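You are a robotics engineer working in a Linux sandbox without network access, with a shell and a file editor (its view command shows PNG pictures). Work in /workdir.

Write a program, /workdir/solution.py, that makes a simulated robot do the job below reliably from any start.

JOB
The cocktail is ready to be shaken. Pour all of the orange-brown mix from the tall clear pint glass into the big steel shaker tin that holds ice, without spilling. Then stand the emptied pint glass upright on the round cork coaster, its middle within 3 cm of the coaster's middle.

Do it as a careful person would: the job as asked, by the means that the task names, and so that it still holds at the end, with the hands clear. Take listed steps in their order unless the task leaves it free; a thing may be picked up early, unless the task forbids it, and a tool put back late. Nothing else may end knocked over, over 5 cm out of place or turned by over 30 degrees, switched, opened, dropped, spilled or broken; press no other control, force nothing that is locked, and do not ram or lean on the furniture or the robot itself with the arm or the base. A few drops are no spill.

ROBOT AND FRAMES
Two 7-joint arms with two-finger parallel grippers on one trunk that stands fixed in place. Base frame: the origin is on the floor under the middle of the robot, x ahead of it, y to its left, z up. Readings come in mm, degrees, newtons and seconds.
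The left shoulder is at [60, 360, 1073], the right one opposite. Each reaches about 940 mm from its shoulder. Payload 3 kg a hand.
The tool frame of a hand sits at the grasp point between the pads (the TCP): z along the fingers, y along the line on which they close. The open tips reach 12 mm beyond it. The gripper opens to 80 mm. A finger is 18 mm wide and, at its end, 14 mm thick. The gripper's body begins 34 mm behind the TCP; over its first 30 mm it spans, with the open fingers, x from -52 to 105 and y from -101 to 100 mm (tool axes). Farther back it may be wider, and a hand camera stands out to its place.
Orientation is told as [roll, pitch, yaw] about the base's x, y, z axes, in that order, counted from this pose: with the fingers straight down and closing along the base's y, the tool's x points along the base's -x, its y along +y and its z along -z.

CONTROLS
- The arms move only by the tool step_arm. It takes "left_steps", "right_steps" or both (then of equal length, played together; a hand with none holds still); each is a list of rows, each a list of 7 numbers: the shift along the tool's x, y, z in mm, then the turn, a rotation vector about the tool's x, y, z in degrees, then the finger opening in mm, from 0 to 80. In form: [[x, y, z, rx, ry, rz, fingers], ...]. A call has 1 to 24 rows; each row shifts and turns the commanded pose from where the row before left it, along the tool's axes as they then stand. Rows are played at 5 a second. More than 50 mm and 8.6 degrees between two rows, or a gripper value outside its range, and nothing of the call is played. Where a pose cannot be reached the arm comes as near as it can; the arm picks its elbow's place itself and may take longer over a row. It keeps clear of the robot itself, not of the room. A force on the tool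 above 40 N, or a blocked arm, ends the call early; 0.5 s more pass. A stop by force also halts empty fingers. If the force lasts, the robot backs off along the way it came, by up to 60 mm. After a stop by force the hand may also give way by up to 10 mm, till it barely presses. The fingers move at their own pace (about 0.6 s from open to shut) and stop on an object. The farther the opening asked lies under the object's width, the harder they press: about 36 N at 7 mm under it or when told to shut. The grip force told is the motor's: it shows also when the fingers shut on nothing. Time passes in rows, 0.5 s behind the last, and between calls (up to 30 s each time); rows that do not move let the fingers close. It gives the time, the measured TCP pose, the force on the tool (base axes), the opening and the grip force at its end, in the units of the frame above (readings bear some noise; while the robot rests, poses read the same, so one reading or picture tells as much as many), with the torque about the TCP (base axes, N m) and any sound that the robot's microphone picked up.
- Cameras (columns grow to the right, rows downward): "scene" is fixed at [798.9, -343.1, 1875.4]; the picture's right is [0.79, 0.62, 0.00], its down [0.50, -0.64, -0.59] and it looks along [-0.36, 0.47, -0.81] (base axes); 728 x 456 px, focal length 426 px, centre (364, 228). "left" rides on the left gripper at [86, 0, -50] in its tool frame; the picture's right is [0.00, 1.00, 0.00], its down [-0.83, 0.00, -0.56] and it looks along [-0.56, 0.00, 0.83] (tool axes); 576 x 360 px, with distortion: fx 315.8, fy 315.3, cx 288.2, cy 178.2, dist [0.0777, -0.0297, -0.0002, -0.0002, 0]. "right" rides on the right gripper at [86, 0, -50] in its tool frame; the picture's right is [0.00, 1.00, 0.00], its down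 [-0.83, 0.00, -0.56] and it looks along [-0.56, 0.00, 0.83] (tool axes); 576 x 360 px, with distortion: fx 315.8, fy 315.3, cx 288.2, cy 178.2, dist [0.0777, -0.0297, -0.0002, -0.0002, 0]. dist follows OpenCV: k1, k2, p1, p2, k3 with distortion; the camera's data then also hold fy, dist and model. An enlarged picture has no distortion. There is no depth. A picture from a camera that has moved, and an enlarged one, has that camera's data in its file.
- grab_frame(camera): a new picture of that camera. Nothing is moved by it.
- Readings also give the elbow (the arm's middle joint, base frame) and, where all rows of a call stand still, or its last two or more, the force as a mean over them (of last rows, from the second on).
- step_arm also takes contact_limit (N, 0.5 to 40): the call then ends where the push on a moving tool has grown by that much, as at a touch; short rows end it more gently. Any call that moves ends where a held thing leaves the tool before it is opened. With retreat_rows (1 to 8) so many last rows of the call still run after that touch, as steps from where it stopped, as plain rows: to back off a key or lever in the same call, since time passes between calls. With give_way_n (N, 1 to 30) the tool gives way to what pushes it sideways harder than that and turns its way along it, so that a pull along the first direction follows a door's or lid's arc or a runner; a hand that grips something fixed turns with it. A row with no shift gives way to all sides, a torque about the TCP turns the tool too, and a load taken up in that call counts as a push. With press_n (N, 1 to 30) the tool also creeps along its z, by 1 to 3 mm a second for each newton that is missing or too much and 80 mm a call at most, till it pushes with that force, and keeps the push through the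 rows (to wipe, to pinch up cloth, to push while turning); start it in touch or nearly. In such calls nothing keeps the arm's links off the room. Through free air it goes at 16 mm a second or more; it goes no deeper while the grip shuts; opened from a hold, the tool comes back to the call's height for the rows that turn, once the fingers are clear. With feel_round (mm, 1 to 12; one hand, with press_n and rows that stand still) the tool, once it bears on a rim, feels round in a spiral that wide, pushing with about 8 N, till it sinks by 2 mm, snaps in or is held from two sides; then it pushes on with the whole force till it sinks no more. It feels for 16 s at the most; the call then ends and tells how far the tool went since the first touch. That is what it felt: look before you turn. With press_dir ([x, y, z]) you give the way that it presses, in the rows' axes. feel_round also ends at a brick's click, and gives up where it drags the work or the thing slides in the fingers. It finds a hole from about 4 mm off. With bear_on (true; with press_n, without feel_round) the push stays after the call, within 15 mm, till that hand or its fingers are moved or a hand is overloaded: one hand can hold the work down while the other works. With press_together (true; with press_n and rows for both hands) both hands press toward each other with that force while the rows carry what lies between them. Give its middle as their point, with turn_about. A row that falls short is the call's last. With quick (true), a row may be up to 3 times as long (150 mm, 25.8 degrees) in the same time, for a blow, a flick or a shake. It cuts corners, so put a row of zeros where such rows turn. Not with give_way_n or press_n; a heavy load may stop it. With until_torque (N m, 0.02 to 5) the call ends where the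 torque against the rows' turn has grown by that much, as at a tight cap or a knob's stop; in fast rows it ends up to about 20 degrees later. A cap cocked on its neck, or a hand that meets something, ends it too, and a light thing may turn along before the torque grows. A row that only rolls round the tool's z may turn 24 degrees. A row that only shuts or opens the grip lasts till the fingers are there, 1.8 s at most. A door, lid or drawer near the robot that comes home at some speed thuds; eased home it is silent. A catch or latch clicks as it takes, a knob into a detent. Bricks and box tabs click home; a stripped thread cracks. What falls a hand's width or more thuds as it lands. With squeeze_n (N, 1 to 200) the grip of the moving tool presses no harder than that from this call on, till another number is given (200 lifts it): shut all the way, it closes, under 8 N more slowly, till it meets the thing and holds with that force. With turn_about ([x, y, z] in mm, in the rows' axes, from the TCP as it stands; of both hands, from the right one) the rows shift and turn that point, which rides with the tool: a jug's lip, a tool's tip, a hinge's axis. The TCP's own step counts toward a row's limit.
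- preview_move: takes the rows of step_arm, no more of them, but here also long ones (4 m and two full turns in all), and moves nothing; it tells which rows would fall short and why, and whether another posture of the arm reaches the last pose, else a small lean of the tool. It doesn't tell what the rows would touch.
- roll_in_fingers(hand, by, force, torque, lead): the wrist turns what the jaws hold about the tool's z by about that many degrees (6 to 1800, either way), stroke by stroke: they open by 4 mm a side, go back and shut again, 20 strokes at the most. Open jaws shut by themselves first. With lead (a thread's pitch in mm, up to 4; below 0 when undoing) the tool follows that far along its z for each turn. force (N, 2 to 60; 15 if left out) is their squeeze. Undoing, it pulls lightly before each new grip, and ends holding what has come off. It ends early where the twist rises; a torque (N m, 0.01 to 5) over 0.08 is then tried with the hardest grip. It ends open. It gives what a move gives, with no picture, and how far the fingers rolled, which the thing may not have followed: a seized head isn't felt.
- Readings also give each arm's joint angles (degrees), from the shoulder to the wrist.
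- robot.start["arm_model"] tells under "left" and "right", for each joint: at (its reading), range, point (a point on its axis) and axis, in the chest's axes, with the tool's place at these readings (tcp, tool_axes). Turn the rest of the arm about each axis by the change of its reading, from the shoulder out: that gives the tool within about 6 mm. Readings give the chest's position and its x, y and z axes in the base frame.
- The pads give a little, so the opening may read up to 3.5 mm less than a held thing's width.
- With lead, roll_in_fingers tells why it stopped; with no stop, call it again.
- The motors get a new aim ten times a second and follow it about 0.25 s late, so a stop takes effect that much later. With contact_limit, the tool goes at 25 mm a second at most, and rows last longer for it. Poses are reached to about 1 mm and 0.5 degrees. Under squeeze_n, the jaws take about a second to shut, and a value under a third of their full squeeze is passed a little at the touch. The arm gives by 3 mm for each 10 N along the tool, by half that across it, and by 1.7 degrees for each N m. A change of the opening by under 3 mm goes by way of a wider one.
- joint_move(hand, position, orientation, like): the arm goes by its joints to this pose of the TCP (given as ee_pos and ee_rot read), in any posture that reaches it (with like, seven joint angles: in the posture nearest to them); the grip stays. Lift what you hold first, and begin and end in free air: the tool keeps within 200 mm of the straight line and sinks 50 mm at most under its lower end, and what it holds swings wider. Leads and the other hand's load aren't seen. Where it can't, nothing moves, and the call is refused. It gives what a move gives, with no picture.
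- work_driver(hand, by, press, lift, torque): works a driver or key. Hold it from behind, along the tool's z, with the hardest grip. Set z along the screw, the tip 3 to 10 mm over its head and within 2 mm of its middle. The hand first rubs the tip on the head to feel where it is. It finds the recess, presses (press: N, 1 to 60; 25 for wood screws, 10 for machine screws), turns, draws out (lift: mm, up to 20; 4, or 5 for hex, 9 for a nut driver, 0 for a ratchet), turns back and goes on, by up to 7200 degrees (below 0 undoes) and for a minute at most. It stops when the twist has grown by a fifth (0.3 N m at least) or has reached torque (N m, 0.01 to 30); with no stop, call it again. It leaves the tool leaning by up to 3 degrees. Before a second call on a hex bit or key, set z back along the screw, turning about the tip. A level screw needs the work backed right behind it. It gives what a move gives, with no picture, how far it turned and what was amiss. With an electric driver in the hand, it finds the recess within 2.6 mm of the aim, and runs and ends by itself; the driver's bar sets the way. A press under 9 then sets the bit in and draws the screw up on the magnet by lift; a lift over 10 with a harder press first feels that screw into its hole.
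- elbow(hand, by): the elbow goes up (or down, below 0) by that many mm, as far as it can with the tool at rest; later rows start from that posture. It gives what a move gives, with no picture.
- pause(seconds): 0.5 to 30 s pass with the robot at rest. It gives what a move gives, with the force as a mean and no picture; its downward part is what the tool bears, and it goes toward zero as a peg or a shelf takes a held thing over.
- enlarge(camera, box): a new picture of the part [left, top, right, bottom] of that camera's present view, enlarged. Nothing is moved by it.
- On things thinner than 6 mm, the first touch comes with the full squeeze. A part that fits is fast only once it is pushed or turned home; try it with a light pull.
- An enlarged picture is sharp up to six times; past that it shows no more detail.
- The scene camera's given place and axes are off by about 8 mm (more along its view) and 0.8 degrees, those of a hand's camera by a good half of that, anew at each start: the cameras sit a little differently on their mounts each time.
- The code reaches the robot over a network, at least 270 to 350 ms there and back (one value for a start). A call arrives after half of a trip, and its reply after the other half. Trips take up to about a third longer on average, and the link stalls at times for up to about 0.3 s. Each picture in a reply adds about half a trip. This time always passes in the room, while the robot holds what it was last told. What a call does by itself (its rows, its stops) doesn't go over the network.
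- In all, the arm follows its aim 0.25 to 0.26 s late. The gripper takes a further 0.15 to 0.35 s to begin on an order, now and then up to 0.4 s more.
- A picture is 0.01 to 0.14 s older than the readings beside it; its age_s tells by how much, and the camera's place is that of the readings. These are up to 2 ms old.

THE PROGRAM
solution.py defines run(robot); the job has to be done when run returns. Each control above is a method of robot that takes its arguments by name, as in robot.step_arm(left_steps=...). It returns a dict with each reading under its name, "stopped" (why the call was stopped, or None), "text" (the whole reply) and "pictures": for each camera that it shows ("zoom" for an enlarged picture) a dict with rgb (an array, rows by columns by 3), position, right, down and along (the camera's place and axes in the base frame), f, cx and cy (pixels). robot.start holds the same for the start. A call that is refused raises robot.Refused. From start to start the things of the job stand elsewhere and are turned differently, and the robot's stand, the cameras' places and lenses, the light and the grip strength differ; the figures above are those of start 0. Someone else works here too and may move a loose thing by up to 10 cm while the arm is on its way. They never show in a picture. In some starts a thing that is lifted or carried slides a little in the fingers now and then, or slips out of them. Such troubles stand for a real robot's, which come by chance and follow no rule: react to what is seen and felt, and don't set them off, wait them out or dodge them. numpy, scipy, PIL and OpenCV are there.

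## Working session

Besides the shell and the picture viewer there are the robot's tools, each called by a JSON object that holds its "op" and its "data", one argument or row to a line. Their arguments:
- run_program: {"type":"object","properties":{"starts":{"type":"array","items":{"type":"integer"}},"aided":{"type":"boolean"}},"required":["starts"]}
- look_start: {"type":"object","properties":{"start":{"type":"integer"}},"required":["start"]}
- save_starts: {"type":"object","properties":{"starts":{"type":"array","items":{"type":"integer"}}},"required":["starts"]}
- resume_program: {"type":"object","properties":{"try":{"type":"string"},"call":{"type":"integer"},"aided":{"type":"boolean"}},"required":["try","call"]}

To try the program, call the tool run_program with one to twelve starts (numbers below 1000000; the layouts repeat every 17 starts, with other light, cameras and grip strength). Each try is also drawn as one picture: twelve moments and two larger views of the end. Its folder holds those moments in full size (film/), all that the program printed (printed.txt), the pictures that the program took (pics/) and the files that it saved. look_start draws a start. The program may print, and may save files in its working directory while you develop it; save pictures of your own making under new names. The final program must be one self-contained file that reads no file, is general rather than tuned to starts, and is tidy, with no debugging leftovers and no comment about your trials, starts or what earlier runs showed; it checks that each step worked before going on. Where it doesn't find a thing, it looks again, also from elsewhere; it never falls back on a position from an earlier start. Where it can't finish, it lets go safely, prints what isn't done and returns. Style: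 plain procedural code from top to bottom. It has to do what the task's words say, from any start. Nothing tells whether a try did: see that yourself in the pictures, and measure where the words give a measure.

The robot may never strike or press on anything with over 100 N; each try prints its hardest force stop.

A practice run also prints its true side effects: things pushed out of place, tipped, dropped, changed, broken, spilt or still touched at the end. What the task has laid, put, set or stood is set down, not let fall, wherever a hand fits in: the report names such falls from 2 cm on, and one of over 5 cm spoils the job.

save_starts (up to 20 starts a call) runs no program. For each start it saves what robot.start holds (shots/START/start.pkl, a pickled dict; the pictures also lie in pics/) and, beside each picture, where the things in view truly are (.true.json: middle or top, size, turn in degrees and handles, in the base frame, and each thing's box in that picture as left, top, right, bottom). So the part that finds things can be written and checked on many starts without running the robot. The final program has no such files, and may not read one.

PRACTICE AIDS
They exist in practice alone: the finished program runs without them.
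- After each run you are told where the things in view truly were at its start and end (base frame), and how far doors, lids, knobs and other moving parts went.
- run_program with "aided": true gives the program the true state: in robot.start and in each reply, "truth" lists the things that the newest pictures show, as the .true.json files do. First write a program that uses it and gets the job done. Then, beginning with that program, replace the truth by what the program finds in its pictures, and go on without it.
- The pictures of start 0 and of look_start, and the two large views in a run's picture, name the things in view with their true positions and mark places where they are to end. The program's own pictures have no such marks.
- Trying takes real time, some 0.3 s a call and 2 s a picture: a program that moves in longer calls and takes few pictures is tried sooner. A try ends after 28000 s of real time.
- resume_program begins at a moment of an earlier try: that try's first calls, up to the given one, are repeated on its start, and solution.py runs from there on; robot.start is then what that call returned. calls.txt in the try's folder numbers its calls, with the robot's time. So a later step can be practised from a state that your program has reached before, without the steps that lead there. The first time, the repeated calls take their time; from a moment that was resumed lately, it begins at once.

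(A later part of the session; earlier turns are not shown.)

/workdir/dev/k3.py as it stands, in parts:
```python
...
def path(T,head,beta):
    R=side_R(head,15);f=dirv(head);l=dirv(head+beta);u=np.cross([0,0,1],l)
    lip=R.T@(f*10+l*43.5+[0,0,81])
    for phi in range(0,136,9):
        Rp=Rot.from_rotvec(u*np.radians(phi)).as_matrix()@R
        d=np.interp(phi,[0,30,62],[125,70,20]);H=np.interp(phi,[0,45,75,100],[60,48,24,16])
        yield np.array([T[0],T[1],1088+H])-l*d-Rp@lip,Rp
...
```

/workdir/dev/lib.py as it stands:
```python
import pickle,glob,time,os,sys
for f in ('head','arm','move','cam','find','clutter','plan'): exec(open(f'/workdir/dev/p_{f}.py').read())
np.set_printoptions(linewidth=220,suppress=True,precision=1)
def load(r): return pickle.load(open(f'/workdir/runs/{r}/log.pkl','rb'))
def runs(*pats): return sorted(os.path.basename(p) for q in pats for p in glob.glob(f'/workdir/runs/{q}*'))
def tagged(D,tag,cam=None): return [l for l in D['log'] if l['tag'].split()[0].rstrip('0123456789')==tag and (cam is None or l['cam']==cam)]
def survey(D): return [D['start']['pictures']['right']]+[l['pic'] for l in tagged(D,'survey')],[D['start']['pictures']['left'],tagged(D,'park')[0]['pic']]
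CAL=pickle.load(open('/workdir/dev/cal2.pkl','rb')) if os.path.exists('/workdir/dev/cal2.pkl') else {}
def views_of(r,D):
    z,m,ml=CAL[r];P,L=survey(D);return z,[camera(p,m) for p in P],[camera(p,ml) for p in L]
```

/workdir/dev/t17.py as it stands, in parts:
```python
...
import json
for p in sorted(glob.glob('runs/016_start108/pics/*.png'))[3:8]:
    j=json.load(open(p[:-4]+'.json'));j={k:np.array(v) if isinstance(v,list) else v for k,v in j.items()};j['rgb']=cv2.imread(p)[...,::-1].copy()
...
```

View /workdir/runs/029_start4005/film.png

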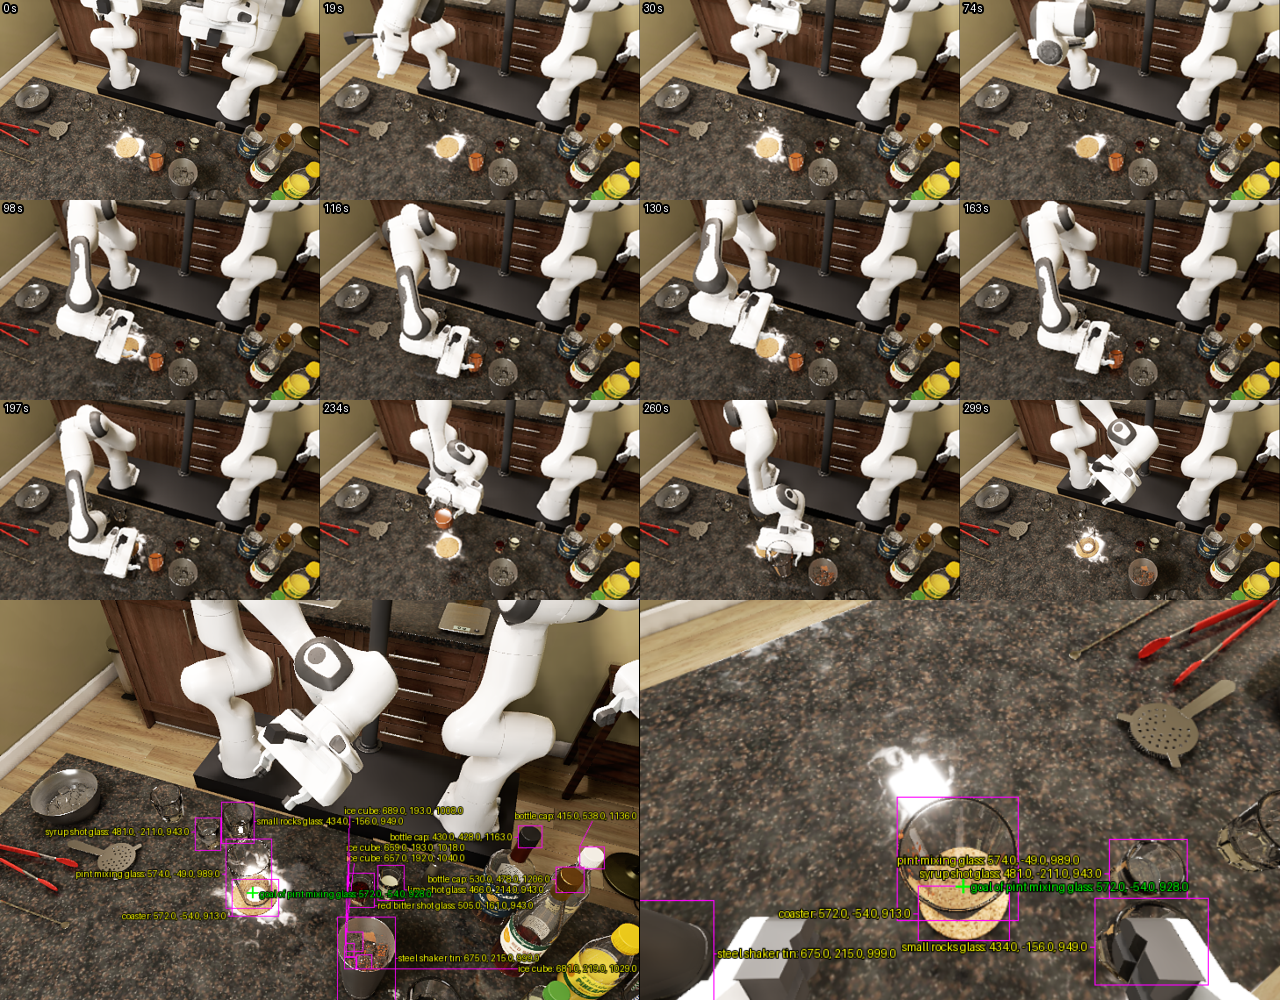

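```bash
cd /workdir; cmp solution.py dev/final.py && echo same; cp solution.py dev/final_v3.py; ls runs/029_start4005 runs/029_start4005/film; ls runs/029_start4005/pics | tail -30 | tr '\n' ' '; echo; cat runs/029_start4005/calls.txt | cut -c1-170 | sed -n 1,135p; cat dev/t19.py
```

```text
same
runs/029_start4005:
calls.txt
film
film.png
pics
printed.txt
solution.py

runs/029_start4005/film:
00_0s.png
01_19s.png
02_30s.png
03_74s.png
04_98s.png
05_116s.png
06_130s.png
07_163s.png
08_197s.png
09_234s.png
10_260s.png
11_299s.png
049_right.json 049_right.png 052_right.json 052_right.png 070_right.json 070_right.png 073_right.json 073_right.png 075_right.json 075_right.png 095_right.json 095_right.png 097_right.json 097_right.png 100_right.json 100_right.png 128_left.json 128_left.png 130_zoom.json 130_zoom.png 132_left.json 132_left.png 137_zoom.json 137_zoom.png 149_right.json 149_right.png 159_right.json 159_right.png 160_right.json 160_right.png 
1 5.0 s step_arm
2 5.3 s grab_frame
3 9.3 s step_arm
4 13.1 s step_arm
5 13.4 s grab_frame
6 15.5 s step_arm
7 15.8 s grab_frame
8 18.4 s step_arm
9 18.7 s grab_frame
10 21.5 s step_arm
11 21.8 s grab_frame
12 24.2 s step_arm
13 24.5 s grab_frame
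14 26.8 s step_arm
15 27.1 s grab_frame
16 29.1 s step_arm
17 29.4 s grab_frame
18 60.7 s elbow
19 63.9 s preview_move
20 67.0 s step_arm
21 68.3 s elbow
22 70.6 s step_arm
23 71.7 s elbow
24 73.9 s step_arm
25 75.0 s elbow
26 77.2 s step_arm
27 78.4 s elbow
28 80.6 s step_arm
29 81.7 s elbow
30 83.9 s step_arm
31 85.1 s elbow
32 87.5 s step_arm
33 88.7 s elbow
34 90.0 s step_arm
35 91.1 s elbow
36 91.5 s grab_frame
37 97.8 s step_arm
38 98.1 s grab_frame
39 103.3 s step_arm
40 103.7 s grab_frame
41 107.5 s step_arm
42 109.3 s step_arm
43 112.4 s step_arm
44 113.8 s step_arm
45 116.0 s step_arm
46 118.2 s step_arm
47 119.7 s step_arm
48 122.9 s step_arm
49 125.7 s step_arm
50 126.9 s elbow
51 130.1 s preview_move
52 131.9 s step_arm
53 133.1 s elbow
54 133.4 s grab_frame
55 139.7 s step_arm
56 140.0 s grab_frame
57 145.3 s step_arm
58 145.6 s grab_frame
59 149.5 s step_arm
60 151.3 s step_arm
61 153.0 s step_arm
62 155.6 s step_arm
63 162.8 s step_arm
64 165.2 s step_arm
65 166.7 s step_arm
66 169.3 s step_arm
67 170.7 s step_arm
68 174.0 s step_arm
69 176.8 s step_arm
70 178.1 s elbow
71 181.3 s preview_move
72 183.1 s step_arm
73 184.2 s elbow
74 184.6 s grab_frame
75 190.9 s step_arm
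76 191.2 s grab_frame
77 196.5 s step_arm
78 196.8 s grab_frame
79 200.7 s step_arm
80 202.5 s step_arm
81 204.1 s step_arm
82 206.7 s step_arm
83 207.1 s preview_move
84 209.3 s step_arm
85 210.5 s elbow
86 212.7 s step_arm
87 213.8 s elbow
88 216.1 s step_arm
89 217.2 s elbow
90 219.6 s step_arm
91 220.6 s elbow
92 222.9 s step_arm
93 224.0 s elbow
94 226.2 s step_arm
95 227.6 s elbow
96 229.8 s step_arm
97 231.2 s elbow
98 233.4 s step_arm
99 234.6 s elbow
100 236.4 s step_arm
101 237.5 s elbow
102 237.9 s preview_move
103 238.2 s grab_frame
104 243.6 s step_arm
105 243.9 s enlarge
106 245.8 s step_arm
107 246.2 s grab_frame
108 249.6 s step_arm
109 252.4 s pause
110 256.0 s step_arm
111 256.3 s enlarge
112 259.9 s step_arm
113 261.9 s step_arm
114 263.1 s elbow
115 265.6 s preview_move
116 267.8 s step_arm
117 268.9 s elbow
118 270.2 s step_arm
119 271.3 s elbow
120 278.8 s step_arm
121 279.2 s grab_frame
122 283.1 s step_arm
123 285.6 s step_arm
124 287.4 s step_arm
125 288.7 s step_arm
126 290.1 s step_arm
127 293.4 s step_arm
128 296.2 s step_arm
129 298.1 s step_arm
130 298.4 s grab_frame
131 298.9 s grab_frame
exec(open('dev/lib.py').read())
ims=[]
for r in runs(*sys.argv[1:]):
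    D=load(r);o=[]
    for k,l in enumerate(l for l in D['log'] if l['cam']=='look_closely'):
        place,rot=tool_pose(l['now']);axes=rot@facing(0).T;sag=(l['now']['right_finger_gap']-l['job']['gap'])/.19
        P=place+patch(np.array([6,0,-60-sag]),22,2.)@axes.T;c=flat_view(l['pic'],P)[0];o.append('%.2f'%mix_colour(c).mean())
        im=l['pic']['rgb'].copy();px=project(l['pic'],P[[0,0,-1,-1],[0,-1,-1,0]]);cv2.polylines(im,[px.astype(np.int32)],True,(0,255,0),1)
        cv2.putText(im,r[4:]+' '+o[-1],(5,26),0,0.9,(0,255,0),2)
        if k==1 or len(sys.argv)<3: ims.append(cv2.resize(im[40:320,140:440],(255,238),interpolation=cv2.INTER_AREA))
    print(r,o)
while len(ims)%6: ims.append(ims[0]*0)
cv2.imwrite('dev/v.png',np.vstack([np.hstack(ims[i:i+6]) for i in range(0,len(ims),6)])[...,::-1])
```

```bash
cd /workdir; python3 - <<'E'
import numpy as np
d={4000:((732,-122),(733,-125)),4001:((614,-125),(611,-122)),4002:((643,-203),(645,-205)),4003:((599,-190),(599,-194)),
4004:((593,24),(595,26)),4005:((574,-49),(572,-54)),4006:((696,-147),(700,-144)),4007:((600,-215),(603,-216)),4008:((607,48),(606,47)),
4009:((558,-184),(556,-186)),4010:((717,-138),(716,-143)),4011:((611,-252),(609,-254)),4012:((636,-86),(637,-85)),4013:((588,-144),(588,-147)),
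4014:((564,-215),(562,-214)),4015:((611,-215),(606,-216)),4016:((642,-25),(639,-24))}
print({k:round(float(np.linalg.norm(np.subtract(*v))),1) for k,v in d.items()})
E
```

```text
{4000: 3.2, 4001: 4.2, 4002: 2.8, 4003: 4.0, 4004: 2.8, 4005: 5.4, 4006: 5.0, 4007: 3.2, 4008: 1.4, 4009: 2.8, 4010: 5.1, 4011: 2.8, 4012: 1.4, 4013: 3.0, 4014: 2.2, 4015: 5.1, 4016: 3.2}
```

```bash
cd /workdir; python3 - <<'E'
import glob,cv2,numpy as np,os,re
rs=sorted(glob.glob('runs/029_*')+glob.glob('runs/030_*'))
ends=[];zs=[];tins=[]
for r in rs:
    n=r[-4:]
    pics=sorted(glob.glob(r+'/pics/*.png'))
    names=[os.path.basename(p)[:-4] for p in pics]
    print(n,' '.join(x for x in names if int(x[:3])>21))
    rights=[p for p in pics if p.endswith('right.png')]
    im=cv2.imread(rights[-1])[60:340,148:428].copy()
    cv2.putText(im,n,(5,26),0,0.8,(0,255,0),2);ends.append(cv2.resize(im,(250,250),interpolation=cv2.INTER_AREA))
    z=[p for p in pics if p.endswith('zoom.png')]
    im=cv2.imread(z[-1]);h,w=im.shape[:2]
    im=cv2.resize(im[int(h*.1):int(h*.9),int(w*.24):int(w*.76)],(250,240),interpolation=cv2.INTER_AREA)
    cv2.putText(im,n,(5,26),0,0.8,(0,255,0),2);zs.append(im)
for name,ims in (('ends',ends),('zooms',zs)):
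    while len(ims)%6: ims.append(ims[0]*0)
    cv2.imwrite('dev/%s.png'%name,np.vstack([np.hstack(ims[i:i+6]) for i in range(0,len(ims),6)]))
E
cat runs/029_*/printed.txt runs/030_*/printed.txt | sort | uniq -c; for r in runs/029_* runs/030_*; do cmp $r/solution.py solution.py; done
```

```text
4000 046_right 049_right 052_right 082_left 085_zoom 087_left 092_zoom 121_right 131_right 132_right
4001 029_right 032_right 035_right 048_left 051_zoom 053_left 059_zoom 086_right 097_right 098_right
4002 022_right 031_right 034_right 037_right 058_right 061_right 063_right 076_left 079_zoom 081_left 086_zoom 098_right 109_right 110_right
4003 029_right 032_right 035_right 048_left 051_zoom 053_left 059_zoom 074_right 085_right 086_right
4004 029_right 032_right 035_right 048_left 051_zoom 053_left 058_zoom 085_right 096_right 097_right
4005 046_right 049_right 052_right 070_right 073_right 075_right 095_right 097_right 100_right 128_left 130_zoom 132_left 137_zoom 149_right 159_right 160_right
4006 029_right 032_right 035_right 056_right 059_right 061_right 074_left 077_zoom 079_left 084_zoom 110_right 121_right 122_right
4007 044_right 047_right 050_right 081_left 083_zoom 085_left 091_zoom 103_right 113_right 114_right
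4008 029_right 032_right 035_right 048_left 051_zoom 053_left 058_zoom 069_right 076_left 096_right 097_right
4009 042_right 045_right 048_right 068_right 071_right 074_right 091_right 093_right 096_right 122_left 124_zoom 126_left 131_zoom 154_right 164_right 165_right
4010 022_right 029_right 032_right 035_right 053_right 056_right 058_right 071_left 074_zoom 076_left 081_zoom 093_right 104_right 105_right
4011 043_right 046_right 049_right 070_right 072_right 075_right 102_left 104_zoom 106_left 111_zoom 125_right 136_right 137_right
4012 022_right 029_right 032_right 035_right 053_right 056_right 058_right 071_left 074_zoom 076_left 079_left 085_zoom 097_right 108_right 109_right
4013 029_right 032_right 035_right 048_left 051_zoom 053_left 059_zoom 084_right 095_right 096_right
4014 040_right 043_right 046_right 072_left 074_zoom 077_left 082_zoom 096_right 107_right 108_right
4015 045_right 048_right 051_right 071_right 074_right 076_right 108_left 110_zoom 112_left 117_zoom 131_right 142_right 143_right
4016 041_right 044_right 047_right 075_left 078_zoom 080_left 085_zoom 111_right 122_right 123_right
     17 The mix is in the tin and the glass stands on the coaster.
```

View /workdir/dev/ends.png

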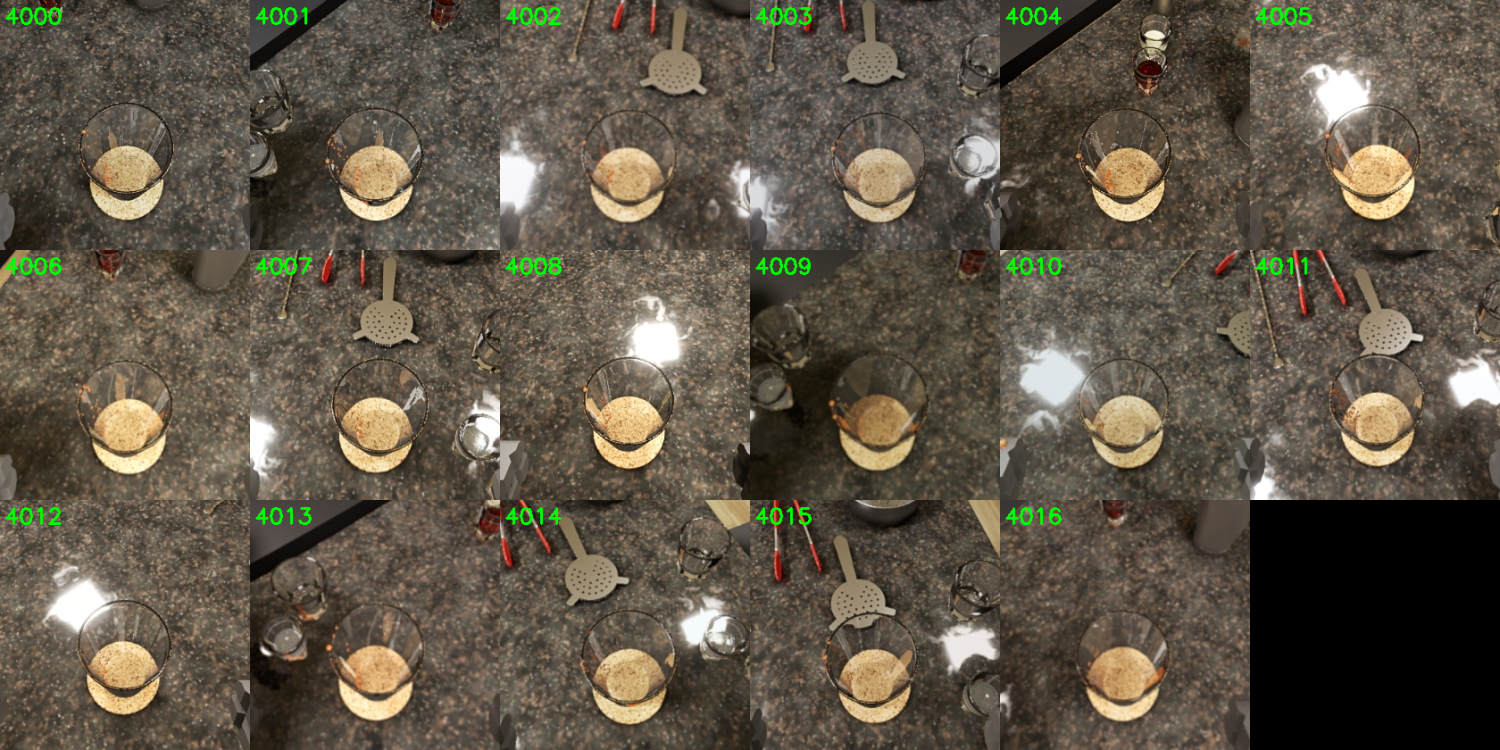

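View /workdir/dev/zooms.png

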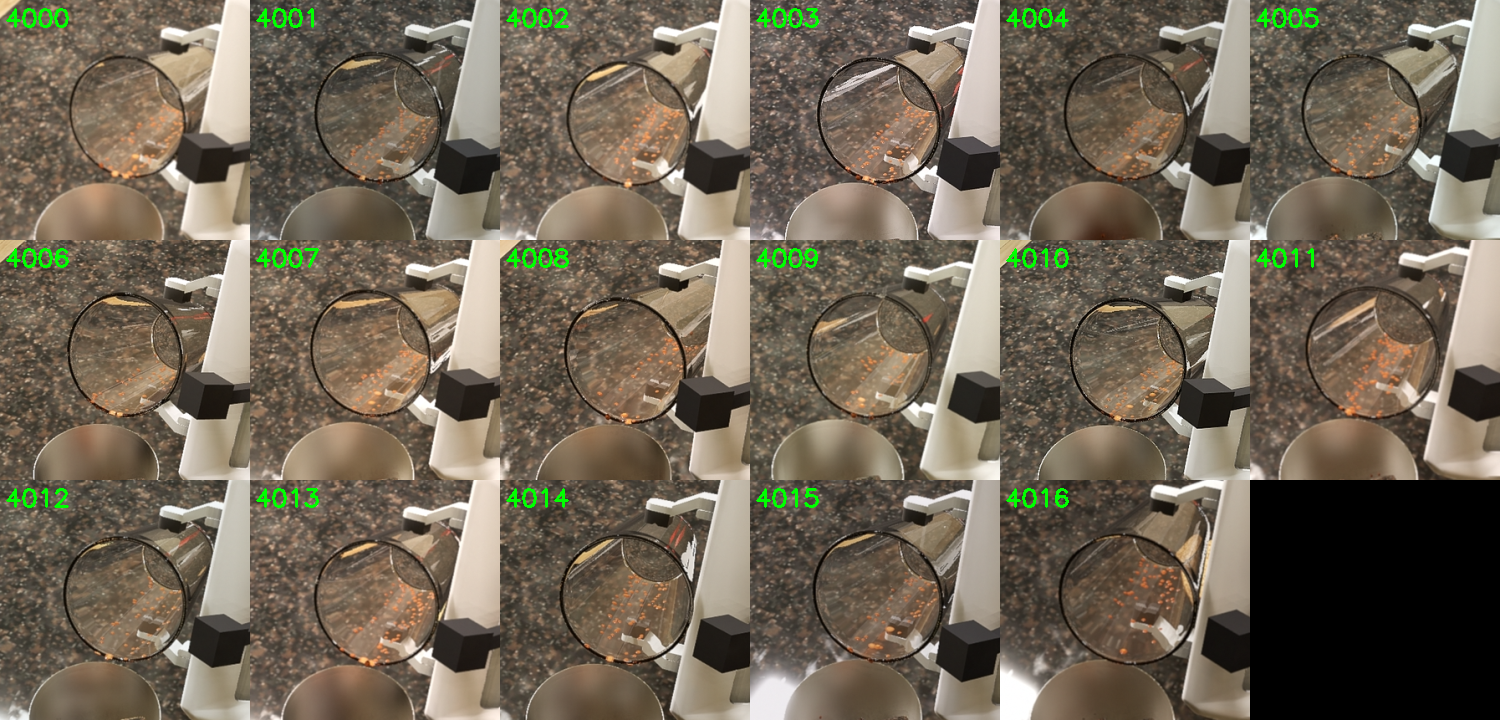

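```bash
cd /workdir; python3 - <<'E'
import glob,cv2,numpy as np
rs=sorted(glob.glob('runs/029_*')+glob.glob('runs/030_*'))
for r in rs:
    L=[l.split() for l in open(r+'/calls.txt')]
    t=[float(l[1]) for l in L];k=[l[3] for l in L];out=[]
    for i in range(18,len(L)-6):
        if k[i]=='grab_frame' and k[i-2]=='grab_frame' and k[i-4]=='grab_frame' and k[i+1]=='step_arm' and k[i+2]=='step_arm':
            j=i+1;s=[]
            while k[j]=='step_arm': s.append('%.1f'%(t[j]-t[j-1]));j+=1
            out.append('['+' '.join(s)+']')
    print(r[-4:],*out)
ps=['runs/029_start4008/pics/069_right.png','runs/029_start4008/pics/076_left.png','runs/030_start4012/pics/076_left.png','runs/030_start4012/pics/079_left.png']
ims=[cv2.imread(p) for p in ps]
for im,p in zip(ims,ps): cv2.putText(im,p[14:18]+' '+p[-13:-4],(5,22),0,0.7,(0,255,0),2)
cv2.imwrite('dev/v.png',np.vstack([np.hstack(ims[:2]),np.hstack(ims[2:])]))
E
```

```text
4000 [3.9 2.2 1.7 2.7]
4001 [3.8 1.9 1.6 2.7]
4002 [4.0 1.9 1.6 2.8 7.4 2.5 1.5 2.5 1.5 3.4 2.9] [3.9 1.9 1.7 2.7]
4003 [3.9 1.8 1.6 2.6]
4004 [3.8 1.8 1.6 2.7]
4005 [3.8 1.8 3.1 1.4 2.2 2.2 1.5 3.2 2.8] [3.9 1.8 1.7 2.6 7.2 2.4 1.5 2.6 1.4 3.3 2.8] [3.9 1.8 1.6 2.6]
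4006 [3.9 1.9 1.7 2.7 7.2 2.7 1.5 2.7 1.5 3.4 2.9] [4.0 1.9 1.6 2.7]
4007 [3.8 2.3 1.7 2.7]
4008 [3.8 2.4 1.6 2.7]
4009 [3.9 1.8 1.7 2.7 7.1 2.6 1.4 2.7 1.4 3.2 2.9] [3.9 2.4 2.5 1.2 1.5 2.4 1.5 3.5 2.8] [3.9 2.0 1.6 2.7]
4010 [3.9 1.9 2.1 1.5 1.4 2.3 1.5 3.4 2.9] [3.8 1.7 1.7 2.7]
4011 [3.9 2.0 1.7 2.7 7.5 2.5 2.1 2.6 1.5 3.6 2.9] [3.9 2.3 1.8 2.7]
4012 [3.9 2.5 2.2 1.5 1.5 2.3 1.5 3.3 2.8] [3.9 2.6 1.6 2.8]
4013 [3.8 1.7 1.6 2.6]
4014 [4.0 1.8 1.7 2.8]
4015 [3.8 1.9 1.6 3.2 7.2 2.5 1.5 2.7 1.5 3.3 2.9] [3.8 1.9 1.6 2.7]
4016 [3.8 1.7 1.6 2.6]
```

View /workdir/dev/v.png

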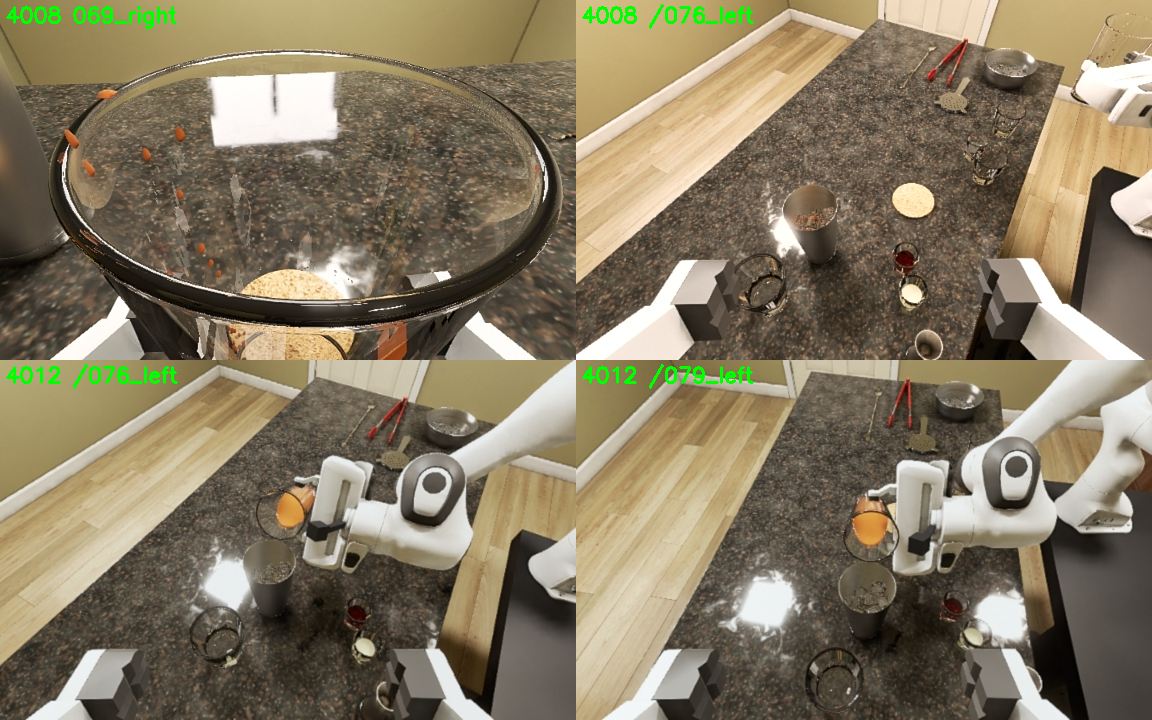

